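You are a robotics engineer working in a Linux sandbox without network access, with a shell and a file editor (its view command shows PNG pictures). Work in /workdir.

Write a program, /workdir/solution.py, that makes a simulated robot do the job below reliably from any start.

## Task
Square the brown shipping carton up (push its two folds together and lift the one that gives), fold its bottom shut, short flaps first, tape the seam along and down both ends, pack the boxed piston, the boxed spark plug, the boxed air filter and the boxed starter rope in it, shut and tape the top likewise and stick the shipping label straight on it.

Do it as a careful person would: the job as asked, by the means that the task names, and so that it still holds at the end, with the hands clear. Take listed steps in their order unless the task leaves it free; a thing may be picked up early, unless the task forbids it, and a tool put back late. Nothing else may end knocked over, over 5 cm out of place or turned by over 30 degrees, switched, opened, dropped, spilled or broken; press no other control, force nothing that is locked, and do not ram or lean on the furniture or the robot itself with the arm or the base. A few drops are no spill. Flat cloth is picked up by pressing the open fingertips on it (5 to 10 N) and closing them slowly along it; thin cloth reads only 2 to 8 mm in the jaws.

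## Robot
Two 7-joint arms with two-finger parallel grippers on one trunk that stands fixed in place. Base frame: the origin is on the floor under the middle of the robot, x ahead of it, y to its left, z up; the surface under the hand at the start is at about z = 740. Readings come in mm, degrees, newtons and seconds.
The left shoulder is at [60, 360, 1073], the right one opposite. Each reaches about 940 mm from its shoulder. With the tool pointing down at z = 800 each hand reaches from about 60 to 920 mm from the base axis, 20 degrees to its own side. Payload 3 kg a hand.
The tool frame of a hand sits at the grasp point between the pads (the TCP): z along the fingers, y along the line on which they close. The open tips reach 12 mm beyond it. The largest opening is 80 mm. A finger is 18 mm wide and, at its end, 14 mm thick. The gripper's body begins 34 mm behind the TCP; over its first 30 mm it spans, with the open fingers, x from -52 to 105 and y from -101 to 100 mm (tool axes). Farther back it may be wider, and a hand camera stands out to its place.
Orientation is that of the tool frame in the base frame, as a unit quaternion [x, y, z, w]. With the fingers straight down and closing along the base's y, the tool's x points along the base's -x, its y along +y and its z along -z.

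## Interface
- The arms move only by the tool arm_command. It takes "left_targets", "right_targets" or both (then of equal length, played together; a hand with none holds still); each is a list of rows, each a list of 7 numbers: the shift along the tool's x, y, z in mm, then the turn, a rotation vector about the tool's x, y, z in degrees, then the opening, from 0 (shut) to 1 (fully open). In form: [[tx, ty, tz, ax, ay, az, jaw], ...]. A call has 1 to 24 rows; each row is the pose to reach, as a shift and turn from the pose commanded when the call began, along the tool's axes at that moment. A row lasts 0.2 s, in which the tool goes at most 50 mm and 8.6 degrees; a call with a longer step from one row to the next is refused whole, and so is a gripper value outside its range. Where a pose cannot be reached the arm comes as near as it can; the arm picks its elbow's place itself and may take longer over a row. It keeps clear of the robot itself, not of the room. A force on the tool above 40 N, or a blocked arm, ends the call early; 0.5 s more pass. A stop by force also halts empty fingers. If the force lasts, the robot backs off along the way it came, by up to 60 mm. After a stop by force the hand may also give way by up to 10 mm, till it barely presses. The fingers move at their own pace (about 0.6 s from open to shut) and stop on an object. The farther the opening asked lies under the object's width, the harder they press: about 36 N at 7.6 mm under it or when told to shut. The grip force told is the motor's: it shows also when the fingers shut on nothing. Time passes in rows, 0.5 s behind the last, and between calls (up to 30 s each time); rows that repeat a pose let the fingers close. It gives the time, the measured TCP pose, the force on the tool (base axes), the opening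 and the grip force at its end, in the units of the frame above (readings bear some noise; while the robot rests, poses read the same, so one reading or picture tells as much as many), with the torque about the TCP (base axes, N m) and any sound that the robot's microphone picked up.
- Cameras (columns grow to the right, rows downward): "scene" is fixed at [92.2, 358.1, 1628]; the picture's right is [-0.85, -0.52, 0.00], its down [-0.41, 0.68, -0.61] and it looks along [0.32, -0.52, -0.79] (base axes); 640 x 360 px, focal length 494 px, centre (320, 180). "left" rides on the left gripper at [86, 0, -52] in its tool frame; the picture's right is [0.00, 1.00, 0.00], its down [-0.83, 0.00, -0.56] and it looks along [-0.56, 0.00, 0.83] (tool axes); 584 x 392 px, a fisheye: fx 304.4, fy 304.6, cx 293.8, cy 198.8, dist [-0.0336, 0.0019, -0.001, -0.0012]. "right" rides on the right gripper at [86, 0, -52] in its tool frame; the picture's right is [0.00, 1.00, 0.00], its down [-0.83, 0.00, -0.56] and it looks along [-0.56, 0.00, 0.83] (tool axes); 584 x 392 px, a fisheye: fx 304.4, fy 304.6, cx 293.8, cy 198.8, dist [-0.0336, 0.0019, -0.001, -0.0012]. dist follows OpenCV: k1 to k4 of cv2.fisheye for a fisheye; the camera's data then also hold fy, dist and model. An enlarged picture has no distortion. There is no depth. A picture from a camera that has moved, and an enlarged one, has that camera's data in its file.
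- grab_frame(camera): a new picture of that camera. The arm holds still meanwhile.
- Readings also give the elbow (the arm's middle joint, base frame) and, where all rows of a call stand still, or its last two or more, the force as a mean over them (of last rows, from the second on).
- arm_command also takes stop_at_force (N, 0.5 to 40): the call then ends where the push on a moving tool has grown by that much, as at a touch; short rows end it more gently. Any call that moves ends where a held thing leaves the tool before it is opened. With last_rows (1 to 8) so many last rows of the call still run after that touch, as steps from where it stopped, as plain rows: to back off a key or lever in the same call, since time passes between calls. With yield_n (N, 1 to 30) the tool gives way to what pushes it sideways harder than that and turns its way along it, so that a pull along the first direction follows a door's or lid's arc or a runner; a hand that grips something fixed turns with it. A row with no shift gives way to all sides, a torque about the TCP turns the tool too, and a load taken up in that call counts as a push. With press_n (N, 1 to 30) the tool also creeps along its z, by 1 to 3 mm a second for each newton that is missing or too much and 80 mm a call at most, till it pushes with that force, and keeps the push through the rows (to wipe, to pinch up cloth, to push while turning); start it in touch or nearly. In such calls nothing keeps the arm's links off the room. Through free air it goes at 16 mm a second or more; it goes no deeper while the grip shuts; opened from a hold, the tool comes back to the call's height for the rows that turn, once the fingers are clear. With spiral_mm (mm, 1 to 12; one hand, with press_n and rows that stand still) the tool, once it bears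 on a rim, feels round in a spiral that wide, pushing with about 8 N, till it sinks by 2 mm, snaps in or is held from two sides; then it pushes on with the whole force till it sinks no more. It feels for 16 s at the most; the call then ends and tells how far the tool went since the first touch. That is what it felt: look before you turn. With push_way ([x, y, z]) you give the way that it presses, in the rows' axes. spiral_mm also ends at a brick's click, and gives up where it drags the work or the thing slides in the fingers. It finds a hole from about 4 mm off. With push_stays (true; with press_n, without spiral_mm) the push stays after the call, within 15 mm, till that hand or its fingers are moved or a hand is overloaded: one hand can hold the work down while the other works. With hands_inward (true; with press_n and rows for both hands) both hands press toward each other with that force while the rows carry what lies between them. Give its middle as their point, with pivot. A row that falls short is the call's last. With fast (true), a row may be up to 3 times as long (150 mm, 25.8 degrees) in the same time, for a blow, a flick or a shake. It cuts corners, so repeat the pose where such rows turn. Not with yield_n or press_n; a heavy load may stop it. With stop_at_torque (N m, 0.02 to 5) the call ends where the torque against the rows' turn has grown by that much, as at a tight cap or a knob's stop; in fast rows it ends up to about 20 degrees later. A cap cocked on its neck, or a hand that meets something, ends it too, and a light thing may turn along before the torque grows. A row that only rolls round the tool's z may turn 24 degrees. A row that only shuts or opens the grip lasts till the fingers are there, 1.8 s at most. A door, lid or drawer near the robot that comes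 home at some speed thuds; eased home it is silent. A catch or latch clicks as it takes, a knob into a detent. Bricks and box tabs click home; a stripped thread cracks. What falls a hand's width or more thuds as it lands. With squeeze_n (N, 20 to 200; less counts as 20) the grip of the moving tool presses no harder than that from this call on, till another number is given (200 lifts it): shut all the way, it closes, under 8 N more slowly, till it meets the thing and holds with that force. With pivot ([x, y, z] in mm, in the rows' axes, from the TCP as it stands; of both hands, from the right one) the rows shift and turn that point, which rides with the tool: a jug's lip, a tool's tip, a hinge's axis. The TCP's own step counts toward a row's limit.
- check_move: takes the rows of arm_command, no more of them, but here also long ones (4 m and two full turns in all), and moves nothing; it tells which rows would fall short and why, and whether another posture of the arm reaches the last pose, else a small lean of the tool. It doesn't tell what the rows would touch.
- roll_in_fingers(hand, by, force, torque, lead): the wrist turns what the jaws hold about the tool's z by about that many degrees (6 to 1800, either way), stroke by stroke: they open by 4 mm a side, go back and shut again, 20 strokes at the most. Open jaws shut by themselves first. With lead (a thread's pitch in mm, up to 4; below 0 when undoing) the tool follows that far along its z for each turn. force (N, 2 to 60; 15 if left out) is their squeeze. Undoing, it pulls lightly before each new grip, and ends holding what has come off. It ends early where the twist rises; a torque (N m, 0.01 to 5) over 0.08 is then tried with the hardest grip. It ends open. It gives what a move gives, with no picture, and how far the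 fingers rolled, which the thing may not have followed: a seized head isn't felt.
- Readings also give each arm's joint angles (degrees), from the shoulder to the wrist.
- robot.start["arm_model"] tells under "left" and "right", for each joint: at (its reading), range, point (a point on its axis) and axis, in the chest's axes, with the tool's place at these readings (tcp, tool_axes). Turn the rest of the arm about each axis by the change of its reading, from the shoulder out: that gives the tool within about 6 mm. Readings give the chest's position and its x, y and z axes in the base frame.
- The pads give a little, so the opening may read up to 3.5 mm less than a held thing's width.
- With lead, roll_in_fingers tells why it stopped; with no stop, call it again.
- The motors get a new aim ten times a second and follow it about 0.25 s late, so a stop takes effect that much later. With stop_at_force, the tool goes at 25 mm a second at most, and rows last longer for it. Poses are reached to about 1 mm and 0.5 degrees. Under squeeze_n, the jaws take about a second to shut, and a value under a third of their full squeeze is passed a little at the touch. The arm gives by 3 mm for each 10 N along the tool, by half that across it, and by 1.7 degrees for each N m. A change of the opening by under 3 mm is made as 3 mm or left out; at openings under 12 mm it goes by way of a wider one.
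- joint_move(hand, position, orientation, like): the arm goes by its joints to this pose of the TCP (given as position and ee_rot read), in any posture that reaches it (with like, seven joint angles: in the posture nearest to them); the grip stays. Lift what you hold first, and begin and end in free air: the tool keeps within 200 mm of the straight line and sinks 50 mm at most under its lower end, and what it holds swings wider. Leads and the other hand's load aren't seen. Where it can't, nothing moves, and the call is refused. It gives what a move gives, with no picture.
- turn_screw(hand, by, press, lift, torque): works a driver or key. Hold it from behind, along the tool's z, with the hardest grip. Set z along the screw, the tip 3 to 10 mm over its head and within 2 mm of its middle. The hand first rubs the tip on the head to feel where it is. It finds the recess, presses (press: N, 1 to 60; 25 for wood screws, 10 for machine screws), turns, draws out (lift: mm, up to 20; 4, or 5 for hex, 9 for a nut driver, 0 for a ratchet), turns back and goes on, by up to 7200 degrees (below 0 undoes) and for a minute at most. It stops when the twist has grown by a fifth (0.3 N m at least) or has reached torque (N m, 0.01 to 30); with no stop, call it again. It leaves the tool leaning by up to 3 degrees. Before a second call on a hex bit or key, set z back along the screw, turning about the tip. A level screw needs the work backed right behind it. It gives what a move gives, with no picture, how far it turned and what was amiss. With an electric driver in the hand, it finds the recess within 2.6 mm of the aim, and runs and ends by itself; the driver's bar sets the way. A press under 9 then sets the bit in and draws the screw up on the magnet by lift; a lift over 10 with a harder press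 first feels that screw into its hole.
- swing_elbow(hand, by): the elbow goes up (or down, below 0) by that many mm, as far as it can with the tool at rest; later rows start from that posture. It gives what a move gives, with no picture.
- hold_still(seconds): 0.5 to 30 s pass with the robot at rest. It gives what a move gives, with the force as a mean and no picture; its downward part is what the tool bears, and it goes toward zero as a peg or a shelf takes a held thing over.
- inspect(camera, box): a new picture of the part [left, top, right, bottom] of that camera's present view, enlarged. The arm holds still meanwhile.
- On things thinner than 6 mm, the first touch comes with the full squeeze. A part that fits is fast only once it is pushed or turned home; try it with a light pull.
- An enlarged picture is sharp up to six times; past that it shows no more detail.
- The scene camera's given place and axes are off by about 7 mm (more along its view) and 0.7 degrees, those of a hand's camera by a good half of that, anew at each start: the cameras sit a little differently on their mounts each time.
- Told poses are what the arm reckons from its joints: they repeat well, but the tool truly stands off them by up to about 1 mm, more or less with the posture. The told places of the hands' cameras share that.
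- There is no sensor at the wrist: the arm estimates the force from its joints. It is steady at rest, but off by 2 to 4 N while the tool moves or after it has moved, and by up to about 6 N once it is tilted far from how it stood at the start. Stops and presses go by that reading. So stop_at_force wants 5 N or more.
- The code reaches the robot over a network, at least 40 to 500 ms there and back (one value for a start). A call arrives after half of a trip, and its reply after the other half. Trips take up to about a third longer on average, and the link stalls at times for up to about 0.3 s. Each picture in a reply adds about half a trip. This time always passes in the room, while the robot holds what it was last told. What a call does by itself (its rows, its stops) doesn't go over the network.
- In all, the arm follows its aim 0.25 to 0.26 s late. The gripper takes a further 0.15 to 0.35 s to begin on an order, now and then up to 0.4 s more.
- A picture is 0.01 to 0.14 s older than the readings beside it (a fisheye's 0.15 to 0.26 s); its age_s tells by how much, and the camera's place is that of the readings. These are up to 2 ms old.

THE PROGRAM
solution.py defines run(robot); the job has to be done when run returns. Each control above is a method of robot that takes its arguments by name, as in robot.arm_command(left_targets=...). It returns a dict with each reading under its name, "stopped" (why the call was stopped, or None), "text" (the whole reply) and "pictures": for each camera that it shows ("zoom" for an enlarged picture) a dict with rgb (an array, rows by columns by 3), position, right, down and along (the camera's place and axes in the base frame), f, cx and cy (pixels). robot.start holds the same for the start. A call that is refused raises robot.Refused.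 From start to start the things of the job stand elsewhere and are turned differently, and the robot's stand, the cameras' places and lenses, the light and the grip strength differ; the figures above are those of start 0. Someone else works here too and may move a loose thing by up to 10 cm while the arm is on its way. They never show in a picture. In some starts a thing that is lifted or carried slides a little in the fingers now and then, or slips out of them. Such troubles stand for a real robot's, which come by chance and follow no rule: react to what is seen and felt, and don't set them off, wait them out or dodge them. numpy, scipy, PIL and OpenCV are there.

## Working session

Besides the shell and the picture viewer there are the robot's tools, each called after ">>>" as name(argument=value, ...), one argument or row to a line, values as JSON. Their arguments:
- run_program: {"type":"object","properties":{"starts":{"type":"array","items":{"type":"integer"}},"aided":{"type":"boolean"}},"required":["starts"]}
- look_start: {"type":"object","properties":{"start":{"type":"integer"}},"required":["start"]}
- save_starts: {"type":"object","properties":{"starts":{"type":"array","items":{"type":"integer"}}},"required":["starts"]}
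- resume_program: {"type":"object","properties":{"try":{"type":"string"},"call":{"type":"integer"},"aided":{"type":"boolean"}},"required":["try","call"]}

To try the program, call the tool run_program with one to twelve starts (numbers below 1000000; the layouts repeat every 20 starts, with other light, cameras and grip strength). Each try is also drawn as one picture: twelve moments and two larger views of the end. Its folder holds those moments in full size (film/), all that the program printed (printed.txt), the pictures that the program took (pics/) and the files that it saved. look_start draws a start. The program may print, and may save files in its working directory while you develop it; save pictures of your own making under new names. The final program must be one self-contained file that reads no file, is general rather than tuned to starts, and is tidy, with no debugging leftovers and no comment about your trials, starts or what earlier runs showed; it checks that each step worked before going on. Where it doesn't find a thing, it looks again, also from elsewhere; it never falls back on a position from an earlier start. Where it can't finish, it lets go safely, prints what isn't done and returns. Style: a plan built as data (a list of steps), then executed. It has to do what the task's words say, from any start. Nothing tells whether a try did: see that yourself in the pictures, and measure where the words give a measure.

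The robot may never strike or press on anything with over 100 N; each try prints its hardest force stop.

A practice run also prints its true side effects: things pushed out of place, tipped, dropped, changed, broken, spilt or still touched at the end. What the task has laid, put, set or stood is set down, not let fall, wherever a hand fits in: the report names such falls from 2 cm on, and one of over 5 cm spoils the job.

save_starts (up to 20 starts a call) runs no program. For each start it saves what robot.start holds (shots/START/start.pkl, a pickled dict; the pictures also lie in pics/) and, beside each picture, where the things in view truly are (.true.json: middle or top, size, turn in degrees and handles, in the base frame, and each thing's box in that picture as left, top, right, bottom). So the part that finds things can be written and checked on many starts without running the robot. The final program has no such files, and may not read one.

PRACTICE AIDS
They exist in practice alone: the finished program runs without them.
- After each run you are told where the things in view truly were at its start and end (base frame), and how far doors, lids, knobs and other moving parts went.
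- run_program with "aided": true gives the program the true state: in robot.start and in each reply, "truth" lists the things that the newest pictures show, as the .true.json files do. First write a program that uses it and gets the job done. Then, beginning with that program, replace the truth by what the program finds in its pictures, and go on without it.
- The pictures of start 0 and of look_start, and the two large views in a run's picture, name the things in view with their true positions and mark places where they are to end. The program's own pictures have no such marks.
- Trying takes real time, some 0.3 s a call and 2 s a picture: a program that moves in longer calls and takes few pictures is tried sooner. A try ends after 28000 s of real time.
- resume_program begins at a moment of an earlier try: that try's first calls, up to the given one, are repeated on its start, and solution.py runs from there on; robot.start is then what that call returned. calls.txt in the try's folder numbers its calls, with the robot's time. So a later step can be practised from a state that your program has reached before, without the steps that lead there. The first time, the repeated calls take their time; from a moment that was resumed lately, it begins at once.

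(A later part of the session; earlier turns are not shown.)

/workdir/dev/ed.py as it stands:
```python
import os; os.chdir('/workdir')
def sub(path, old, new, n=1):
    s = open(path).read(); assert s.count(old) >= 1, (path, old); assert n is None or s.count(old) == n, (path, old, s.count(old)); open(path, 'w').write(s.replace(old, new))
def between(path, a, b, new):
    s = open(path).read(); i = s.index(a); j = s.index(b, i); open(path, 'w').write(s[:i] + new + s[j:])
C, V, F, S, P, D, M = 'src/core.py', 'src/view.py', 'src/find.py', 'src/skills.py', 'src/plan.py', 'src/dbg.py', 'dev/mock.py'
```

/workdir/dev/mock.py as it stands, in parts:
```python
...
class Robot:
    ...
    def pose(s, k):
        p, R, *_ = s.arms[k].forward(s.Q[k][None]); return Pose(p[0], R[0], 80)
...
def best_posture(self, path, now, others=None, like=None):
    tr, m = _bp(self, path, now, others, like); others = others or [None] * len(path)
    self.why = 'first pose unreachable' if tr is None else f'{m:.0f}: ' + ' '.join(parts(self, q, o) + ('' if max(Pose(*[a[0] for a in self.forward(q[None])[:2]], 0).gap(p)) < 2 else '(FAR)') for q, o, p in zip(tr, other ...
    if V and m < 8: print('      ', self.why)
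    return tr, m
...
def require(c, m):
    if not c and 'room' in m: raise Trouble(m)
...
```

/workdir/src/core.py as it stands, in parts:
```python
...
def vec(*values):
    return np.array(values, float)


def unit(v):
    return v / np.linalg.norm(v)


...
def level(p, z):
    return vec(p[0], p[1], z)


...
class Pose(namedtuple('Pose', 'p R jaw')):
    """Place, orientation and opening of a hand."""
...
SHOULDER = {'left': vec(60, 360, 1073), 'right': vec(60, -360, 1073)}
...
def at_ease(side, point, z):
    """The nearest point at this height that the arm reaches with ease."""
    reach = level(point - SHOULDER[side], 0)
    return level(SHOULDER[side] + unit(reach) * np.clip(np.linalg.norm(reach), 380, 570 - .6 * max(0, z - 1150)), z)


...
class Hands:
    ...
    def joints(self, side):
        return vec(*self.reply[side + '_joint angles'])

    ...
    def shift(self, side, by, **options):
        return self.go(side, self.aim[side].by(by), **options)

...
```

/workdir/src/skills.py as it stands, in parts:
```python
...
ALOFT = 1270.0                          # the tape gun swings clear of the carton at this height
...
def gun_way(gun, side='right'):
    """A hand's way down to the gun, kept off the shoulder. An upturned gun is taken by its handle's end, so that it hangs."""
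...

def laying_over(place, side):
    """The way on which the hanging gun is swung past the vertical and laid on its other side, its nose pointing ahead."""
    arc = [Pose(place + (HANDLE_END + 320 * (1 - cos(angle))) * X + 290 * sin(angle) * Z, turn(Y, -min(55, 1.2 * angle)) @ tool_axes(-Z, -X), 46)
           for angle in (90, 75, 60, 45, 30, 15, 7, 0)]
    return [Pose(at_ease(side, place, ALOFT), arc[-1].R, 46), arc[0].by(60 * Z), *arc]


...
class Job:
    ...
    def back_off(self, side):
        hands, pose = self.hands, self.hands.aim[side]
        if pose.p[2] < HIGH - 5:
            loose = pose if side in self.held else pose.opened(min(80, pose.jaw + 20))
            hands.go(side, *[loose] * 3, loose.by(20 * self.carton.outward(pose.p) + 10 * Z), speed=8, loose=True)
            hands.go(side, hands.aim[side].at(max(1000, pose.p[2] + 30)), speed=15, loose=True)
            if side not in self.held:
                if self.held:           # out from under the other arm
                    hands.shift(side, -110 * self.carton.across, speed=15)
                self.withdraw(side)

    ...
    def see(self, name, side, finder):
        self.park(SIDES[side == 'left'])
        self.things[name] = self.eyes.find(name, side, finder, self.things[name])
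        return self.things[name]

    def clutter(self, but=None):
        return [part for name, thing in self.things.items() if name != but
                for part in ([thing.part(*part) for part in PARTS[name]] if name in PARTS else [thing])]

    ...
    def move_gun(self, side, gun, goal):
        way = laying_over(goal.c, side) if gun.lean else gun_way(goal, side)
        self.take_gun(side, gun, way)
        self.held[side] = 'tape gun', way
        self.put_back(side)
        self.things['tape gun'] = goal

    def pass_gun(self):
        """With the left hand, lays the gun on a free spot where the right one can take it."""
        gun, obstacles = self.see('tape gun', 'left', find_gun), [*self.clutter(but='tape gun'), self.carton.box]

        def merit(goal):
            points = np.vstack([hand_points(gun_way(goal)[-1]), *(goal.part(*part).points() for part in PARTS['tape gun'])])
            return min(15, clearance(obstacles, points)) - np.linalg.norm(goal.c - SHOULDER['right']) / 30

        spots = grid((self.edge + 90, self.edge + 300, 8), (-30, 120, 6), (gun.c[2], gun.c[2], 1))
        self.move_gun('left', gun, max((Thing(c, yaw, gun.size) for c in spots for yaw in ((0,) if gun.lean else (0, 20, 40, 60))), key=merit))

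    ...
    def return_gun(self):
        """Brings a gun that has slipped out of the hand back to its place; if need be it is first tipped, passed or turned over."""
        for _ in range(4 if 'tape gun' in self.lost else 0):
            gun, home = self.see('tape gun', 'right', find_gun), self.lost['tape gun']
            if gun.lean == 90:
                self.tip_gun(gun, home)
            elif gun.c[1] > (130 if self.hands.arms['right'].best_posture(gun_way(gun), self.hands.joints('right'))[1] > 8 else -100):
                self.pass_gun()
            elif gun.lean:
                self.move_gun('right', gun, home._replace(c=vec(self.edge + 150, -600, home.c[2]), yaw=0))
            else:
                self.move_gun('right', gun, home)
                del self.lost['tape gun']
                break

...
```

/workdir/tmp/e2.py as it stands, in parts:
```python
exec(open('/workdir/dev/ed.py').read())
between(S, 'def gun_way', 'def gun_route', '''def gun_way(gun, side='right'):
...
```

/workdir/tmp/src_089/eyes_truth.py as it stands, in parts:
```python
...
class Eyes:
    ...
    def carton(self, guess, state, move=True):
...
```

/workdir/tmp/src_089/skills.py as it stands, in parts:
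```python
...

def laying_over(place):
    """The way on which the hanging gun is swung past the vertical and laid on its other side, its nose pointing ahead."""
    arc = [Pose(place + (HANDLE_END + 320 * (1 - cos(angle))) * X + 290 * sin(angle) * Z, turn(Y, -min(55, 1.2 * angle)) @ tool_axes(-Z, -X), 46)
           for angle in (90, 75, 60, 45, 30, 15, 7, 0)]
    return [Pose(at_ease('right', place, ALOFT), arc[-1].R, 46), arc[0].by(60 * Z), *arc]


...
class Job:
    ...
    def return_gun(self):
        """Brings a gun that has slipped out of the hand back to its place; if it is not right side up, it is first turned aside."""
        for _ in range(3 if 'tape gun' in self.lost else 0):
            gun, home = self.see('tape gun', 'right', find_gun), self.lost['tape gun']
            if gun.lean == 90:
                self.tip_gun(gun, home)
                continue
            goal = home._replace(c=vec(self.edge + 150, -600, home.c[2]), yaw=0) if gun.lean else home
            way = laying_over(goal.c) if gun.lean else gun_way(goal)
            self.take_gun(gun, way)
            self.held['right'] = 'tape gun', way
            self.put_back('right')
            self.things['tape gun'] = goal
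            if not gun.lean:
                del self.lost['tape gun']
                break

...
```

```bash
cd /workdir; cat > tmp/e3.py <<'EOF'
exec(open('/workdir/dev/ed.py').read())
sub(S, "hands.shift(side, -110 * self.carton.across, speed=15)", "hands.shift(side, 80 * unit(level(SHOULDER[side] - pose.p, 0)), speed=15)")
sub(S, "def laying_over(place, side):", "def laying_over(place):")
sub(S, "Pose(at_ease(side, place, ALOFT), arc[-1].R, 46)", "Pose(at_ease('right', place, ALOFT), arc[-1].R, 46)")
sub(S, "laying_over(goal.c, side)", "laying_over(goal.c)")
sub(S, "for yaw in ((0,) if gun.lean else (0, 20, 40, 60))", "for yaw in (0, 20, 40, 60)")
between(S, "            elif gun.c[1] > (130", "            else:\n                self.move_gun('right', gun, home)", '''            elif gun.lean:
                self.move_gun('right', gun, home._replace(c=vec(self.edge + 150, -600, home.c[2]), yaw=0))
            elif gun.c[1] > (130 if self.hands.arms['right'].best_posture(gun_way(gun), self.hands.joints('right'))[1] > 8 else -100):
                self.pass_gun()
''')
sub(S, "if need be it is first tipped, passed or turned over", "if need be it is first tipped, turned over or passed")
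sub(S, "        gun, obstacles = self.see('tape gun', 'left', find_gun), [*self.clutter(but='tape gun'), self.carton.box]\n",
 "        gun, obstacles = self.see('tape gun', 'left', find_gun), [*self.clutter(but='tape gun'), self.carton.box]\n        require(not gun.lean, 'the tape gun lies upturned')\n")
EOF
python3 tmp/e3.py; export OMP_NUM_THREADS=1 OPENBLAS_NUM_THREADS=1
(for i in 1 3; do INJ=$i B=8 python3 dev/mock.py 18 2 7 3; done > tmp/m1 2>&1 & for i in 5 7; do INJ=$i B=19 python3 dev/mock.py 18 2 7; done > tmp/m2 2>&1; wait); grep -h "let go\|hinder" tmp/m1 tmp/m2 | sed 's/np.float64//g; s/np.int64//g' | cut -c1-110
```

```text
   let go dict_keys([]) {'left': (25.0), 'right': (20.0), 'apart': (46.0), 'leaf': (61.0), 'obj': ((203.651405
   let go dict_keys([]) {'left': (19.0), 'right': (13.0), 'apart': (9.0), 'leaf': (124.0), 'obj': ((234.183670
   let go dict_keys([]) {'left': (25.0), 'right': (16.0), 'apart': (48.0), 'leaf': (148.0), 'obj': ((271.11835
   let go dict_keys([]) {'left': (22.0), 'right': (19.0), 'apart': (44.0), 'leaf': (159.0), 'obj': ((291.90211
   let go dict_keys([]) {'left': (15.0), 'right': (23.0), 'apart': (65.0), 'leaf': (61.0), 'obj': ((181.429938
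   let go dict_keys([]) {'left': (10.0), 'right': (12.0), 'apart': (65.0), 'leaf': (124.0), 'obj': ((211.47964
   let go dict_keys([]) {'left': (7.0), 'right': (19.0), 'apart': (65.0), 'leaf': (148.0), 'obj': ((307.480570
   let go dict_keys([]) {'left': (15.0), 'right': (18.0), 'apart': (65.0), 'leaf': (198.0), 'obj': ((261.34324
   let go dict_keys([]) {'left': (16.0), 'right': (17.0), 'apart': (19.0), 'leaf': (61.0), 'obj': ((168.843549
   let go dict_keys([]) {'left': (12.0), 'right': (11.0), 'apart': (29.0), 'leaf': (72.0), 'obj': ((170.894285
   let go dict_keys([]) {'left': (21.0), 'right': (26.0), 'apart': (15.0), 'leaf': (148.0), 'obj': ((197.89615
   let go dict_keys([]) {'left': (4.0), 'right': (21.0), 'apart': (65.0), 'leaf': (61.0), 'obj': ((269.3265411
   let go dict_keys([]) {'left': (10.0), 'right': (13.0), 'apart': (65.0), 'leaf': (124.0), 'obj': ((245.63272
   let go dict_keys([]) {'left': (4.0), 'right': (26.0), 'apart': (65.0), 'leaf': (148.0), 'obj': ((307.942966
```

```bash
cd /workdir; dev/mall 230 > tmp/mall.txt; cat tmp/mall.txt
```

```text
0 e280 t976 c391 cpu36 [ 421. -218.]271>[30. 30.]271 L[82] berth[ 475. -200.] L[83]
1 e280 t984 c395 cpu33 [ 385. -178.]280>[60.  0.]272 squup[l2 r8 a46 f197 l:starter rope20 j3] L[82] berth[ 475. -200.] L[83]
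2 e230 t973 c389 cpu34 [ 413. -197.]279>[60.  0.]272 L[87] berth[ 452. -200.] L[89]
3 e330 t1004 c403 cpu43 [ 517. -138.]278>[-75. -15.]260 L[77] berth[ 498. -200.] DRAG air filter L[77]
4 e380 t974 c389 cpu31 [ 579. -206.]263>[-45.  15.]254 L[83] berth[ 515. -190.] L[83]
5 e280 t975 c392 cpu30 [ 390. -152.]270>[60.  0.]272 squup[l4 r5 a46 f136 l:piston4 j3] L[75] berth[ 475. -200.] L[75]
6 e330 t981 c392 cpu42 [ 561. -156.]350>[0. 0.]266 squup[l17 r9 a26 f2 l:feeder14 j2] L[83] berth[ 498. -200.] L[83]
7 e430 t964 c386 cpu29 [ 630. -130.]270>[-15.   0.]270 L[79] berth[ 532. -180.] L[77]
8 e280 t970 c390 cpu25 [ 471. -199.]262>[-15.   0.]272 L[82] berth[ 475. -200.] L[83]
9 e380 t977 c392 cpu23 [ 561. -173.]241>[0. 0.]254 L[83] berth[ 515. -190.] L[83]
10 e330 t949 c382 cpu40 [ 476. -167.]258>[0. 0.]258 L[83] berth[ 498. -200.] L[83]
11 e330 t971 c388 cpu32 [568. -65.]287>[-15. -15.]272 L[85] berth[ 498. -155.] L[85]
12 e380 t977 c391 cpu38 [ 565. -184.]297>[0. 0.]278 L[83] berth[ 515. -190.] L[83]
13 e380 t972 c389 cpu38 [ 580. -180.]270>[0. 0.]270 L[83] berth[ 515. -190.] DRAG spark plug L[83]
14 e380 t973 c389 cpu30 [ 663. -184.]266>[-45.   0.]266 L[83] berth[ 515. -190.] L[83]
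15 e380 t976 c391 cpu34 [ 539. -165.]257>[45. 45.]257 L[78] berth[ 515. -190.] L[78]
16 e280 t982 c395 cpu41 [ 422. -222.]265>[75. 30.]272 L[82] berth[ 475. -200.] L[83]
17 e380 t977 c393 cpu31 [ 494. -177.]276>[0. 0.]260 L[83] berth[ 515. -190.] L[83]
18 e380 t982 c392 cpu26 [ 565. -215.]282>[-45. -45.]254 L[83] berth[ 515. -190.] L[83]
19 e380 t1003 c400 cpu24 [ 600. -174.]253>[-15. -15.]272 L[83] berth[ 515. -190.] DRAG starter rope L[83]
```

```bash
cd /workdir; src/mk; cp -r src tmp/src_093
```

```text
ok 1860 lines
```

>>> run_program(
  starts=[701,703,704,707,708,710,711,712,713,714,715,718],
  aided=true,
)

```text
start 701: the program ran to its end; ended at 1112 s after 526 calls; force stops 0; side effects: none; picture: runs/093_start701/film.png
truly, at the start (base frame, mm): brown shipping carton middle [370.0, -94.0, 742.0], turned -80.0 degrees; boxed piston middle [414.0, 261.0, 768.0], turned 123.0 degrees; brown shipping carton inside top [326.0, -101.0, 828.0], turned -80.0 degrees; boxed spark plug middle [376.0, 151.0, 753.0], turned -75.0 degrees; boxed air filter middle [515.0, 216.0, 757.0], turned -117.0 degrees; boxed starter rope middle [550.0, 36.0, 755.0], turned -71.0 degrees; shipping label middle [659.0, 170.0, 815.0], turned -106.0 degrees; brown shipping carton back top flap middle [492.0, -244.0, 752.0], turned to 0.0 degrees (shut 90.0, open 0.0); carton leaflet middle [842.0, -188.0, 873.0], turned -92.0 degrees; brown shipping carton right top flap middle [494.0, -280.0, 745.0], turned to -0.0 degrees (shut 90.0, open 0.0); brown shipping carton front top flap middle [462.0, -77.0, 742.0], turned to 0.0 degrees (shut 90.0, open 0.0); brown shipping carton left top flap middle [452.0, -43.0, 749.0], turned to 0.0 degrees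 (shut 90.0, open 0.0); brown shipping carton back wall middle [400.0, -261.0, 752.0], turned to 178.0 degrees (shut 90.0, open 0.0); brown shipping carton right wall middle [406.0, -296.0, 745.0], turned to 2.0 degrees (shut 90.0, open 0.0); label feeder middle [684.0, 163.0, 777.0], turned -106.0 degrees; brown shipping carton left wall middle [364.0, -59.0, 749.0], turned to 2.0 degrees (shut 90.0, open 0.0)
truly, at the end (base frame, mm): brown shipping carton middle [546.0, -236.0, 792.0], turned -118.0 degrees; shipping label middle [431.0, -178.0, 845.0], turned 152.0 degrees; red tape gun middle [497.0, -507.0, 769.0], turned 1.0 degrees; brown shipping carton right top flap middle [431.0, -266.0, 839.0], turned to 89.9 degrees (shut 90.0, open 0.0); brown shipping carton right wall middle [411.0, -305.0, 792.0], turned to 88.9 degrees (shut 90.0, open 0.0); brown shipping carton front top flap middle [508.0, -216.0, 843.0], turned to 90.2 degrees (shut 90.0, open 0.0); brown shipping carton back top flap middle [429.0, -178.0, 843.0], turned to 90.2 degrees (shut 90.0, open 0.0)
truly, parts that move: brown shipping carton back top flap turns from 90 (shut) to 0 (open) degrees: 0 at the start, -3.2 to 90.3 on the way, 90.2 at the end; brown shipping carton right top flap turns from 90 (shut) to 0 (open) degrees: -0 at the start, -0 to 156.4 on the way, 89.9 at the end; brown shipping carton front top flap turns from 90 (shut) to 0 (open) degrees: 0 at the start, -2.6 to 90.3 on the way, 90.2 at the end; brown shipping carton left top flap turns from 90 (shut) to 0 (open) degrees: 0 at the start, -0.6 to 158.3 on the way, 89.9 at the end; brown shipping carton back wall turns from 90 (shut) to 0 (open) degrees: 178 at the start, 45 to 178 on the way, 91.1 at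 the end; brown shipping carton right wall turns from 90 (shut) to 0 (open) degrees: 2 at the start, 2 to 135 on the way, 88.9 at the end; brown shipping carton left wall turns from 90 (shut) to 0 (open) degrees: 2 at the start, 2 to 135 on the way, 88.9 at the end; brown shipping carton back bottom flap turns from 90 (shut) to 0 (open) degrees: 0 at the start, -1.5 to 90.3 on the way, 90 at the end
done

start 703: the program ran to its end; ended at 1287 s after 566 calls; force stops 0; side effects: none; picture: runs/093_start703/film.png
truly, at the start (base frame, mm): brown shipping carton middle [505.0, -54.0, 742.0], turned -82.0 degrees; boxed piston middle [410.0, 161.0, 768.0], turned -121.0 degrees; brown shipping carton inside top [461.0, -61.0, 828.0], turned -82.0 degrees; boxed spark plug middle [431.0, 283.0, 753.0], turned 68.0 degrees; boxed air filter middle [534.0, 198.0, 757.0], turned -176.0 degrees; boxed starter rope middle [553.0, 120.0, 755.0], turned 91.0 degrees; shipping label middle [633.0, 238.0, 815.0], turned -87.0 degrees; label feeder middle [659.0, 240.0, 777.0], turned -87.0 degrees; brown shipping carton left wall middle [500.0, -20.0, 749.0], turned to 2.0 degrees (shut 90.0, open 0.0); brown shipping carton left top flap middle [589.0, -7.0, 749.0], turned to 0.0 degrees (shut 90.0, open 0.0); brown shipping carton back wall middle [530.0, -223.0, 752.0], turned to 178.0 degrees (shut 90.0, open 0.0); brown shipping carton front top flap middle [598.0, -41.0, 742.0], turned to 0.0 degrees (shut 90.0, open 0.0); brown shipping carton left bottom flap middle [411.0, -33.0, 749.0], turned to 0.0 degrees (shut 90.0, open 0.0); brown shipping carton front bottom flap middle [413.0, -68.0, 742.0], turned to 0.0 degrees (shut 90.0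, open 0.0); brown shipping carton back top flap middle [623.0, -209.0, 752.0], turned to 0.0 degrees (shut 90.0, open 0.0); brown shipping carton back bottom flap middle [437.0, -236.0, 752.0], turned to 0.0 degrees (shut 90.0, open 0.0)
truly, at the end (base frame, mm): brown shipping carton middle [570.0, -236.0, 792.0], turned -121.0 degrees; shipping label middle [455.0, -169.0, 845.0], turned 149.0 degrees; brown shipping carton right top flap middle [453.0, -259.0, 839.0], turned to 89.9 degrees (shut 90.0, open 0.0); red tape gun middle [552.0, -455.0, 769.0], turned 1.0 degrees; brown shipping carton right wall middle [432.0, -297.0, 792.0], turned to 88.9 degrees (shut 90.0, open 0.0); label feeder middle [659.0, 240.0, 777.0], turned -87.0 degrees; brown shipping carton front top flap middle [533.0, -214.0, 843.0], turned to 90.2 degrees (shut 90.0, open 0.0)
truly, parts that move: brown shipping carton left wall turns from 90 (shut) to 0 (open) degrees: 2 at the start, 2 to 135 on the way, 88.9 at the end; brown shipping carton left top flap turns from 90 (shut) to 0 (open) degrees: 0 at the start, -0.3 to 155.7 on the way, 89.9 at the end; brown shipping carton back wall turns from 90 (shut) to 0 (open) degrees: 178 at the start, 45 to 178 on the way, 91.1 at the end; brown shipping carton front top flap turns from 90 (shut) to 0 (open) degrees: 0 at the start, -1.6 to 90.3 on the way, 90.2 at the end; brown shipping carton left bottom flap turns from 90 (shut) to 0 (open) degrees: 0 at the start, -0.3 to 153.5 on the way, 89.7 at the end; brown shipping carton front bottom flap turns from 90 (shut) to 0 (open) degrees: 0 at the start, -1.6 to 90.3 on the way, 90 at the end; brown shipping carton back top flap turns from 90 (shut) to 0 (open) degrees: 0 at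 the start, -3.5 to 90.3 on the way, 90.2 at the end; brown shipping carton back bottom flap turns from 90 (shut) to 0 (open) degrees: 0 at the start, -1.5 to 90.3 on the way, 90 at the end
Trying to pack the piston: stopped in row 11 (left hand): the held thing left the tool; the commanded pose is now the measured one.
Trying to pack the piston: the piston is not in the carton.
Trying to lay the label on: the label is not on the carton.
Trying to lay the label on: the label is not to be seen.
done

start 704: the program ran to its end; ended at 1096 s after 525 calls; force stops 0; side effects: none; picture: runs/093_start704/film.png
truly, at the start (base frame, mm): brown shipping carton middle [589.0, -122.0, 742.0], turned -97.0 degrees; boxed piston middle [440.0, 63.0, 768.0], turned 103.0 degrees; brown shipping carton inside top [544.0, -117.0, 828.0], turned -97.0 degrees; boxed spark plug middle [629.0, 345.0, 753.0], turned -25.0 degrees; boxed air filter middle [636.0, 242.0, 757.0], turned 171.0 degrees; boxed starter rope middle [528.0, 166.0, 755.0], turned 108.0 degrees; shipping label middle [710.0, 98.0, 815.0], turned -94.0 degrees; brown shipping carton back bottom flap middle [476.0, -280.0, 752.0], turned to 0.0 degrees (shut 90.0, open 0.0); brown shipping carton back wall middle [569.0, -291.0, 752.0], turned to 178.0 degrees (shut 90.0, open 0.0); brown shipping carton front bottom flap middle [495.0, -112.0, 742.0], turned to 0.0 degrees (shut 90.0, open 0.0); brown shipping carton left bottom flap middle [503.0, -77.0, 749.0], turned to 0.0 degrees (shut 90.0, open 0.0); brown shipping carton left wall middle [593.0, -87.0, 749.0], turned to 2.0 degrees (shut 90.0, open 0.0); brown shipping carton back top flap middle [662.0, -302.0, 752.0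], turned to 0.0 degrees (shut 90.0, open 0.0); label feeder middle [736.0, 96.0, 777.0], turned -94.0 degrees; brown shipping carton front top flap middle [682.0, -133.0, 742.0], turned to 0.0 degrees (shut 90.0, open 0.0); brown shipping carton left top flap middle [682.0, -98.0, 749.0], turned to 0.0 degrees (shut 90.0, open 0.0)
truly, at the end (base frame, mm): brown shipping carton middle [580.0, -240.0, 792.0], turned -128.0 degrees; shipping label middle [478.0, -160.0, 845.0], turned 142.0 degrees; brown shipping carton right top flap middle [462.0, -250.0, 839.0], turned to 89.9 degrees (shut 90.0, open 0.0); red tape gun middle [595.0, -508.0, 769.0], turned 0.0 degrees; brown shipping carton right wall middle [436.0, -284.0, 792.0], turned to 88.9 degrees (shut 90.0, open 0.0); brown shipping carton front top flap middle [546.0, -213.0, 843.0], turned to 90.2 degrees (shut 90.0, open 0.0)
truly, parts that move: brown shipping carton back bottom flap turns from 90 (shut) to 0 (open) degrees: 0 at the start, -1.4 to 90.3 on the way, 90 at the end; brown shipping carton back wall turns from 90 (shut) to 0 (open) degrees: 178 at the start, 45 to 178 on the way, 91.1 at the end; brown shipping carton front bottom flap turns from 90 (shut) to 0 (open) degrees: 0 at the start, -1.5 to 90.3 on the way, 90 at the end; brown shipping carton left bottom flap turns from 90 (shut) to 0 (open) degrees: 0 at the start, 0 to 155.5 on the way, 89.7 at the end; brown shipping carton left wall turns from 90 (shut) to 0 (open) degrees: 2 at the start, 2 to 135 on the way, 88.9 at the end; brown shipping carton back top flap turns from 90 (shut) to 0 (open) degrees: 0 at the start, -5.6 to 90.3 on the way, 90.2 at the end; brown shipping carton front top flap turns from 90 (shut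) to 0 (open) degrees: 0 at the start, -2.6 to 90.3 on the way, 90.2 at the end; brown shipping carton left top flap turns from 90 (shut) to 0 (open) degrees: 0 at the start, -0.5 to 154.4 on the way, 89.9 at the end
done

start 707: the program ran to its end; ended at 1182 s after 513 calls; force stops 0; side effects: none; picture: runs/093_start707/film.png
truly, at the start (base frame, mm): brown shipping carton middle [630.0, -45.0, 742.0], turned -90.0 degrees; boxed piston middle [482.0, 267.0, 768.0], turned -86.0 degrees; brown shipping carton inside top [585.0, -45.0, 828.0], turned -90.0 degrees; boxed spark plug middle [600.0, 364.0, 753.0], turned -82.0 degrees; boxed air filter middle [566.0, 221.0, 757.0], turned -174.0 degrees; boxed starter rope middle [736.0, 314.0, 755.0], turned 76.0 degrees; shipping label middle [770.0, 200.0, 815.0], turned -90.0 degrees; brown shipping carton back wall middle [630.0, -215.0, 752.0], turned to 178.0 degrees (shut 90.0, open 0.0); brown shipping carton back bottom flap middle [536.0, -215.0, 752.0], turned to 0.0 degrees (shut 90.0, open 0.0); brown shipping carton back top flap middle [724.0, -215.0, 752.0], turned to 0.0 degrees (shut 90.0, open 0.0); brown shipping carton front bottom flap middle [536.0, -45.0, 742.0], turned to 0.0 degrees (shut 90.0, open 0.0); brown shipping carton left wall middle [630.0, -10.0, 749.0], turned to 2.0 degrees (shut 90.0, open 0.0); brown shipping carton front top flap middle [724.0, -45.0, 742.0], turned to 0.0 degrees (shut 90.0, open 0.0); brown shipping carton left bottom flap middle [540.0, -10.0, 749.0], turned to 0.0 degrees (shut 90.0, open 0.0); brown shipping carton left top flap middle [720.0, -10.0, 749.0], turned to 0.0 degrees (shut 90.0, open 0.0); red tape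 gun middle [644.0, -456.0, 769.0], turned 2.0 degrees
truly, at the end (base frame, mm): brown shipping carton middle [593.0, -232.0, 792.0], turned -129.0 degrees; shipping label middle [490.0, -152.0, 845.0], turned 141.0 degrees; brown shipping carton right top flap middle [475.0, -240.0, 839.0], turned to 89.9 degrees (shut 90.0, open 0.0); brown shipping carton right wall middle [448.0, -274.0, 792.0], turned to 89.2 degrees (shut 90.0, open 0.0); red tape gun middle [649.0, -458.0, 769.0], turned 0.0 degrees; brown shipping carton front top flap middle [559.0, -205.0, 843.0], turned to 90.2 degrees (shut 90.0, open 0.0)
truly, parts that move: brown shipping carton back wall turns from 90 (shut) to 0 (open) degrees: 178 at the start, 45 to 178 on the way, 90.8 at the end; brown shipping carton back bottom flap turns from 90 (shut) to 0 (open) degrees: 0 at the start, -1.5 to 90.3 on the way, 90 at the end; brown shipping carton back top flap turns from 90 (shut) to 0 (open) degrees: 0 at the start, -3.6 to 90.3 on the way, 90.2 at the end; brown shipping carton front bottom flap turns from 90 (shut) to 0 (open) degrees: 0 at the start, -1.6 to 90.3 on the way, 90 at the end; brown shipping carton left wall turns from 90 (shut) to 0 (open) degrees: 2 at the start, 2 to 135 on the way, 89.2 at the end; brown shipping carton front top flap turns from 90 (shut) to 0 (open) degrees: 0 at the start, -1.9 to 90.3 on the way, 90.2 at the end; brown shipping carton left bottom flap turns from 90 (shut) to 0 (open) degrees: 0 at the start, -0.1 to 154.6 on the way, 89.7 at the end; brown shipping carton left top flap turns from 90 (shut) to 0 (open) degrees: 0 at the start, -0.4 to 154.6 on the way, 89.9 at the end
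done

start 708: the program ran to its end; ended at 1032 s after 515 calls; force stops 0; side effects: none; picture: runs/093_start708/film.png
truly, at the start (base frame, mm): brown shipping carton middle [483.0, -115.0, 742.0], turned -98.0 degrees; boxed piston middle [358.0, 124.0, 768.0], turned -129.0 degrees; brown shipping carton inside top [439.0, -109.0, 828.0], turned -98.0 degrees; boxed spark plug middle [373.0, 234.0, 753.0], turned -138.0 degrees; boxed air filter middle [535.0, 256.0, 757.0], turned 11.0 degrees; boxed starter rope middle [506.0, 74.0, 755.0], turned 97.0 degrees; shipping label middle [654.0, 141.0, 815.0], turned -59.0 degrees; brown shipping carton front top flap middle [576.0, -129.0, 742.0], turned to 0.0 degrees (shut 90.0, open 0.0); brown shipping carton left top flap middle [577.0, -94.0, 749.0], turned to 0.0 degrees (shut 90.0, open 0.0); brown shipping carton left wall middle [488.0, -81.0, 749.0], turned to 2.0 degrees (shut 90.0, open 0.0); brown shipping carton back top flap middle [551.0, -297.0, 752.0], turned to 0.0 degrees (shut 90.0, open 0.0); brown shipping carton back wall middle [458.0, -284.0, 752.0], turned to 178.0 degrees (shut 90.0, open 0.0); brown shipping carton left bottom flap middle [399.0, -68.0, 749.0], turned to 0.0 degrees (shut 90.0, open 0.0); brown shipping carton front bottom flap middle [390.0, -102.0, 742.0], turned to 0.0 degrees (shut 90.0, open 0.0); label feeder middle [677.0, 154.0, 777.0], turned -59.0 degrees; brown shipping carton back bottom flap middle [365.0, -270.0, 752.0], turned to 0.0 degrees (shut 90.0, open 0.0)
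truly, at the end (base frame, mm): brown shipping carton middle [554.0, -240.0, 792.0], turned -120.0 degrees; shipping label middle [442.0, -176.0, 845.0], turned 151.0 degrees; red tape gun middle [501.0, -507.0, 769.0], turned 1.0 degrees; brown shipping carton right top flap middle [438.0, -267.0, 839.0], turned to 89.9 degrees (shut 90.0, open 0.0); brown shipping carton right wall middle [418.0, -305.0, 792.0], turned to 88.9 degrees (shut 90.0, open 0.0); brown shipping carton front top flap middle [516.0, -219.0, 843.0], turned to 90.2 degrees (shut 90.0, open 0.0); brown shipping carton back top flap middle [439.0, -178.0, 843.0], turned to 90.2 degrees (shut 90.0, open 0.0)
truly, parts that move: brown shipping carton front top flap turns from 90 (shut) to 0 (open) degrees: 0 at the start, -3.1 to 90.3 on the way, 90.2 at the end; brown shipping carton left top flap turns from 90 (shut) to 0 (open) degrees: 0 at the start, -0.7 to 154.6 on the way, 89.9 at the end; brown shipping carton left wall turns from 90 (shut) to 0 (open) degrees: 2 at the start, 2 to 135 on the way, 88.9 at the end; brown shipping carton back top flap turns from 90 (shut) to 0 (open) degrees: 0 at the start, -4 to 90.3 on the way, 90.2 at the end; brown shipping carton back wall turns from 90 (shut) to 0 (open) degrees: 178 at the start, 45 to 178 on the way, 91.1 at the end; brown shipping carton left bottom flap turns from 90 (shut) to 0 (open) degrees: 0 at the start, -0.4 to 155.7 on the way, 89.7 at the end; brown shipping carton front bottom flap turns from 90 (shut) to 0 (open) degrees: 0 at the start, 0 to 90.3 on the way, 90 at the end; brown shipping carton back bottom flap turns from 90 (shut) to 0 (open) degrees: 0 at the start, -1.5 to 90.3 on the way, 90 at the end
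done

start 710: the program ran to its end; ended at 1107 s after 542 calls; force stops 1, the hardest at 49 N; side effects: none; picture: runs/093_start710/film.png
truly, at the start (base frame, mm): brown shipping carton middle [494.0, -84.0, 742.0], turned -102.0 degrees; boxed piston middle [482.0, 272.0, 768.0], turned 89.0 degrees; brown shipping carton inside top [451.0, -74.0, 828.0], turned -102.0 degrees; boxed spark plug middle [484.0, 361.0, 753.0], turned -106.0 degrees; boxed air filter middle [555.0, 142.0, 757.0], turned 74.0 degrees; boxed starter rope middle [447.0, 157.0, 755.0], turned -144.0 degrees; shipping label middle [736.0, 59.0, 815.0], turned -90.0 degrees; brown shipping carton left top flap middle [590.0, -69.0, 749.0], turned to 0.0 degrees (shut 90.0, open 0.0); brown shipping carton front top flap middle [586.0, -104.0, 742.0], turned to 0.0 degrees (shut 90.0, open 0.0); carton leaflet middle [827.0, -256.0, 873.0], turned -86.0 degrees; brown shipping carton left wall middle [502.0, -49.0, 749.0], turned to 2.0 degrees (shut 90.0, open 0.0); brown shipping carton back top flap middle [549.0, -270.0, 752.0], turned to 0.0 degrees (shut 90.0, open 0.0); brown shipping carton back wall middle [458.0, -250.0, 752.0], turned to 178.0 degrees (shut 90.0, open 0.0); brown shipping carton right top flap middle [538.0, -303.0, 745.0], turned to -0.0 degrees (shut 90.0, open 0.0); label feeder middle [762.0, 59.0, 777.0], turned -90.0 degrees; brown shipping carton left bottom flap middle [414.0, -30.0, 749.0], turned to 0.0 degrees (shut 90.0, open 0.0)
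truly, at the end (base frame, mm): brown shipping carton middle [589.0, -253.0, 792.0], turned -123.0 degrees; shipping label middle [480.0, -185.0, 845.0], turned 146.0 degrees; brown shipping carton right top flap middle [473.0, -271.0, 839.0], turned to 89.9 degrees (shut 90.0, open 0.0); red tape gun middle [550.0, -510.0, 769.0], turned 1.0 degrees; brown shipping carton right wall middle [449.0, -307.0, 792.0], turned to 89.8 degrees (shut 90.0, open 0.0); brown shipping carton front top flap middle [553.0, -230.0, 843.0], turned to 90.2 degrees (shut 90.0, open 0.0); brown shipping carton back top flap middle [480.0, -182.0, 843.0], turned to 90.2 degrees (shut 90.0, open 0.0)
truly, parts that move: brown shipping carton left top flap turns from 90 (shut) to 0 (open) degrees: 0 at the start, -0.6 to 154.1 on the way, 89.9 at the end; brown shipping carton front top flap turns from 90 (shut) to 0 (open) degrees: 0 at the start, -2.9 to 90.3 on the way, 90.2 at the end; brown shipping carton left wall turns from 90 (shut) to 0 (open) degrees: 2 at the start, 2 to 135 on the way, 89.8 at the end; brown shipping carton back top flap turns from 90 (shut) to 0 (open) degrees: 0 at the start, -4 to 90.3 on the way, 90.2 at the end; brown shipping carton back wall turns from 90 (shut) to 0 (open) degrees: 178 at the start, 45 to 178 on the way, 90.2 at the end; brown shipping carton right top flap turns from 90 (shut) to 0 (open) degrees: -0 at the start, -0 to 153.8 on the way, 89.9 at the end; brown shipping carton left bottom flap turns from 90 (shut) to 0 (open) degrees: 0 at the start, -0.1 to 156.2 on the way, 89.7 at the end; brown shipping carton right wall turns from 90 (shut) to 0 (open) degrees: 2 at the start, 2 to 135 on the way, 89.8 at the end
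Trying to pack the spark plug: stopped in row 10 (left hand): the arm was blocked (forearm on something outside); the commanded pose is now the measured one.
Trying to pack the spark plug: the spark plug is not in the carton.
Trying to fold the first long top flap: stopped in row 5 (right hand): the force on the tool passed its limit at 49 N (the readings are from after the stop); the commanded pose is now the measured one.
Trying to fold the first long top flap: the flap stands at 5 degrees.
done

start 711: the program ran to its end; ended at 1100 s after 519 calls; force stops 0; side effects: none; picture: runs/093_start711/film.png
truly, at the start (base frame, mm): brown shipping carton middle [543.0, 16.0, 742.0], turned -73.0 degrees; boxed piston middle [728.0, 46.0, 768.0], turned 156.0 degrees; brown shipping carton inside top [500.0, 3.0, 828.0], turned -73.0 degrees; boxed spark plug middle [396.0, 196.0, 753.0], turned -42.0 degrees; boxed air filter middle [530.0, 336.0, 757.0], turned -47.0 degrees; boxed starter rope middle [552.0, 210.0, 755.0], turned -86.0 degrees; shipping label middle [665.0, 265.0, 815.0], turned -100.0 degrees; label feeder middle [691.0, 260.0, 777.0], turned -100.0 degrees; brown shipping carton back wall middle [592.0, -147.0, 752.0], turned to 178.0 degrees (shut 90.0, open 0.0); brown shipping carton back bottom flap middle [502.0, -174.0, 752.0], turned to 0.0 degrees (shut 90.0, open 0.0); brown shipping carton back top flap middle [682.0, -120.0, 752.0], turned to 0.0 degrees (shut 90.0, open 0.0); brown shipping carton left wall middle [532.0, 49.0, 749.0], turned to 2.0 degrees (shut 90.0, open 0.0); brown shipping carton left top flap middle [618.0, 75.0, 749.0], turned to 0.0 degrees (shut 90.0, open 0.0); brown shipping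 carton left bottom flap middle [446.0, 23.0, 749.0], turned to 0.0 degrees (shut 90.0, open 0.0); brown shipping carton front bottom flap middle [453.0, -12.0, 742.0], turned to 0.0 degrees (shut 90.0, open 0.0); brown shipping carton front top flap middle [632.0, 43.0, 742.0], turned to 0.0 degrees (shut 90.0, open 0.0)
truly, at the end (base frame, mm): brown shipping carton middle [563.0, -205.0, 792.0], turned -124.0 degrees; shipping label middle [455.0, -129.0, 845.0], turned 147.0 degrees; red tape gun middle [550.0, -408.0, 769.0], turned 1.0 degrees; brown shipping carton right top flap middle [446.0, -223.0, 839.0], turned to 89.9 degrees (shut 90.0, open 0.0); brown shipping carton right wall middle [423.0, -259.0, 792.0], turned to 89.5 degrees (shut 90.0, open 0.0); label feeder middle [691.0, 260.0, 777.0], turned -100.0 degrees
truly, parts that move: brown shipping carton back wall turns from 90 (shut) to 0 (open) degrees: 178 at the start, 45 to 178 on the way, 90.5 at the end; brown shipping carton back bottom flap turns from 90 (shut) to 0 (open) degrees: 0 at the start, -1.5 to 90.3 on the way, 90 at the end; brown shipping carton back top flap turns from 90 (shut) to 0 (open) degrees: 0 at the start, -3.1 to 90.3 on the way, 90.2 at the end; brown shipping carton left wall turns from 90 (shut) to 0 (open) degrees: 2 at the start, 2 to 135 on the way, 89.5 at the end; brown shipping carton left top flap turns from 90 (shut) to 0 (open) degrees: 0 at the start, -0.2 to 154.8 on the way, 89.9 at the end; brown shipping carton left bottom flap turns from 90 (shut) to 0 (open) degrees: 0 at the start, 0 to 156.2 on the way, 89.7 at the end; brown shipping carton front bottom flap turns from 90 (shut) to 0 (open) degrees: 0 at the start, -1.5 to 90.3 on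 the way, 90 at the end; brown shipping carton front top flap turns from 90 (shut) to 0 (open) degrees: 0 at the start, -2.8 to 90.3 on the way, 90.2 at the end
done

start 712: the program ran to its end; ended at 1090 s after 509 calls; force stops 0; side effects: none; picture: runs/093_start712/film.png
truly, at the start (base frame, mm): brown shipping carton middle [526.0, -108.0, 742.0], turned -63.0 degrees; boxed piston middle [702.0, 282.0, 768.0], turned 49.0 degrees; brown shipping carton inside top [486.0, -128.0, 828.0], turned -63.0 degrees; boxed spark plug middle [425.0, 104.0, 753.0], turned 106.0 degrees; boxed air filter middle [627.0, 197.0, 757.0], turned -174.0 degrees; boxed starter rope middle [506.0, 104.0, 755.0], turned 100.0 degrees; shipping label middle [733.0, 150.0, 815.0], turned -77.0 degrees; brown shipping carton back wall middle [602.0, -260.0, 752.0], turned to 178.0 degrees (shut 90.0, open 0.0); brown shipping carton back bottom flap middle [519.0, -302.0, 752.0], turned to 0.0 degrees (shut 90.0, open 0.0); brown shipping carton back top flap middle [686.0, -218.0, 752.0], turned to 0.0 degrees (shut 90.0, open 0.0); brown shipping carton left wall middle [510.0, -77.0, 749.0], turned to 2.0 degrees (shut 90.0, open 0.0); brown shipping carton front bottom flap middle [442.0, -150.0, 742.0], turned to 0.0 degrees (shut 90.0, open 0.0); brown shipping carton left bottom flap middle [430.0, -117.0, 749.0], turned to 0.0 degrees (shut 90.0, open 0.0); brown shipping carton front top flap middle [610.0, -66.0, 742.0], turned to 0.0 degrees (shut 90.0, open 0.0); brown shipping carton left top flap middle [591.0, -36.0, 749.0], turned to 0.0 degrees (shut 90.0, open 0.0); red tape gun middle [594.0, -506.0, 769.0], turned 2.0 degrees
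truly, at the end (base frame, mm): brown shipping carton middle [581.0, -233.0, 792.0], turned -125.0 degrees; shipping label middle [472.0, -157.0, 845.0], turned 144.0 degrees; brown shipping carton right top flap middle [464.0, -248.0, 839.0], turned to 89.9 degrees (shut 90.0, open 0.0); red tape gun middle [601.0, -508.0, 769.0], turned 0.0 degrees; brown shipping carton right wall middle [439.0, -283.0, 792.0], turned to 89.7 degrees (shut 90.0, open 0.0); brown shipping carton front top flap middle [545.0, -208.0, 843.0], turned to 90.2 degrees (shut 90.0, open 0.0)
truly, parts that move: brown shipping carton back wall turns from 90 (shut) to 0 (open) degrees: 178 at the start, 45 to 178 on the way, 90.3 at the end; brown shipping carton back bottom flap turns from 90 (shut) to 0 (open) degrees: 0 at the start, -1.5 to 90.3 on the way, 90 at the end; brown shipping carton back top flap turns from 90 (shut) to 0 (open) degrees: 0 at the start, -4.1 to 90.3 on the way, 90.2 at the end; brown shipping carton left wall turns from 90 (shut) to 0 (open) degrees: 2 at the start, 2 to 135 on the way, 89.7 at the end; brown shipping carton front bottom flap turns from 90 (shut) to 0 (open) degrees: 0 at the start, -0.9 to 90.3 on the way, 90 at the end; brown shipping carton left bottom flap turns from 90 (shut) to 0 (open) degrees: 0 at the start, -0.1 to 155.2 on the way, 89.7 at the end; brown shipping carton front top flap turns from 90 (shut) to 0 (open) degrees: 0 at the start, -2.7 to 90.3 on the way, 90.2 at the end; brown shipping carton left top flap turns from 90 (shut) to 0 (open) degrees: 0 at the start, -0.4 to 156.4 on the way, 89.9 at the end
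done

start 713: the program ran to its end; ended at 1099 s after 515 calls; force stops 0; side effects: none; picture: runs/093_start713/film.png
truly, at the start (base frame, mm): brown shipping carton middle [580.0, -95.0, 742.0], turned -90.0 degrees; boxed piston middle [519.0, 248.0, 768.0], turned -150.0 degrees; brown shipping carton inside top [535.0, -95.0, 828.0], turned -90.0 degrees; boxed spark plug middle [625.0, 142.0, 753.0], turned -115.0 degrees; boxed air filter middle [640.0, 289.0, 757.0], turned -136.0 degrees; boxed starter rope middle [502.0, 122.0, 755.0], turned 109.0 degrees; shipping label middle [720.0, 150.0, 815.0], turned -90.0 degrees; brown shipping carton back wall middle [580.0, -265.0, 752.0], turned to 178.0 degrees (shut 90.0, open 0.0); brown shipping carton back bottom flap middle [486.0, -265.0, 752.0], turned to 0.0 degrees (shut 90.0, open 0.0); brown shipping carton back top flap middle [674.0, -265.0, 752.0], turned to 0.0 degrees (shut 90.0, open 0.0); brown shipping carton front bottom flap middle [486.0, -95.0, 742.0], turned to 0.0 degrees (shut 90.0, open 0.0); brown shipping carton left wall middle [580.0, -60.0, 749.0], turned to 2.0 degrees (shut 90.0, open 0.0); brown shipping carton left bottom flap middle [490.0, -60.0, 749.0], turned to 0.0 degrees (shut 90.0, open 0.0); brown shipping carton front top flap middle [674.0, -95.0, 742.0], turned to 0.0 degrees (shut 90.0, open 0.0); brown shipping carton left top flap middle [670.0, -60.0, 749.0], turned to 0.0 degrees (shut 90.0, open 0.0); red tape gun middle [594.0, -506.0, 769.0], turned 2.0 degrees
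truly, at the end (base frame, mm): brown shipping carton middle [587.0, -233.0, 792.0], turned -125.0 degrees; shipping label middle [478.0, -164.0, 845.0], turned 145.0 degrees; brown shipping carton right top flap middle [470.0, -249.0, 839.0], turned to 89.9 degrees (shut 90.0, open 0.0); red tape gun middle [601.0, -506.0, 769.0], turned 1.0 degrees; brown shipping carton right wall middle [446.0, -285.0, 792.0], turned to 89.0 degrees (shut 90.0, open 0.0); brown shipping carton front top flap middle [552.0, -208.0, 843.0], turned to 90.2 degrees (shut 90.0, open 0.0)
truly, parts that move: brown shipping carton back wall turns from 90 (shut) to 0 (open) degrees: 178 at the start, 45 to 178 on the way, 91 at the end; brown shipping carton back bottom flap turns from 90 (shut) to 0 (open) degrees: 0 at the start, -1.5 to 90.3 on the way, 90 at the end; brown shipping carton back top flap turns from 90 (shut) to 0 (open) degrees: 0 at the start, -2.8 to 90.3 on the way, 90.2 at the end; brown shipping carton front bottom flap turns from 90 (shut) to 0 (open) degrees: 0 at the start, -1.5 to 90.3 on the way, 90 at the end; brown shipping carton left wall turns from 90 (shut) to 0 (open) degrees: 2 at the start, 2 to 135 on the way, 89 at the end; brown shipping carton left bottom flap turns from 90 (shut) to 0 (open) degrees: 0 at the start, -0.2 to 157.6 on the way, 89.7 at the end; brown shipping carton front top flap turns from 90 (shut) to 0 (open) degrees: 0 at the start, -2.6 to 90.3 on the way, 90.2 at the end; brown shipping carton left top flap turns from 90 (shut) to 0 (open) degrees: 0 at the start, -0.2 to 155.1 on the way, 89.9 at the end
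done

start 714: the program ran to its end; ended at 475 s after 215 calls; force stops 0; side effects: none; picture: runs/093_start714/film.png
truly, at the start (base frame, mm): brown shipping carton middle [669.0, -99.0, 742.0], turned -94.0 degrees; boxed piston middle [445.0, 160.0, 768.0], turned 167.0 degrees; brown shipping carton inside top [625.0, -96.0, 828.0], turned -94.0 degrees; boxed spark plug middle [452.0, 254.0, 753.0], turned 89.0 degrees; boxed air filter middle [567.0, 220.0, 757.0], turned -159.0 degrees; boxed starter rope middle [549.0, 108.0, 755.0], turned 12.0 degrees; shipping label middle [741.0, 195.0, 815.0], turned -64.0 degrees; brown shipping carton back bottom flap middle [564.0, -263.0, 752.0], turned to 0.0 degrees (shut 90.0, open 0.0); brown shipping carton back wall middle [658.0, -269.0, 752.0], turned to 178.0 degrees (shut 90.0, open 0.0); brown shipping carton front bottom flap middle [576.0, -93.0, 742.0], turned to 0.0 degrees (shut 90.0, open 0.0); brown shipping carton left bottom flap middle [582.0, -58.0, 749.0], turned to 0.0 degrees (shut 90.0, open 0.0); brown shipping carton back top flap middle [752.0, -275.0, 752.0], turned to 0.0 degrees (shut 90.0, open 0.0); brown shipping carton left wall middle [672.0, -64.0, 749.0], turned to 2.0 degrees (shut 90.0, open 0.0); brown shipping carton front top flap middle [763.0, -106.0, 742.0], turned to 0.0 degrees (shut 90.0, open 0.0); brown shipping carton left top flap middle [762.0, -70.0, 749.0], turned to 0.0 degrees (shut 90.0, open 0.0); red tape gun middle [594.0, -506.0, 769.0], turned 2.0 degrees
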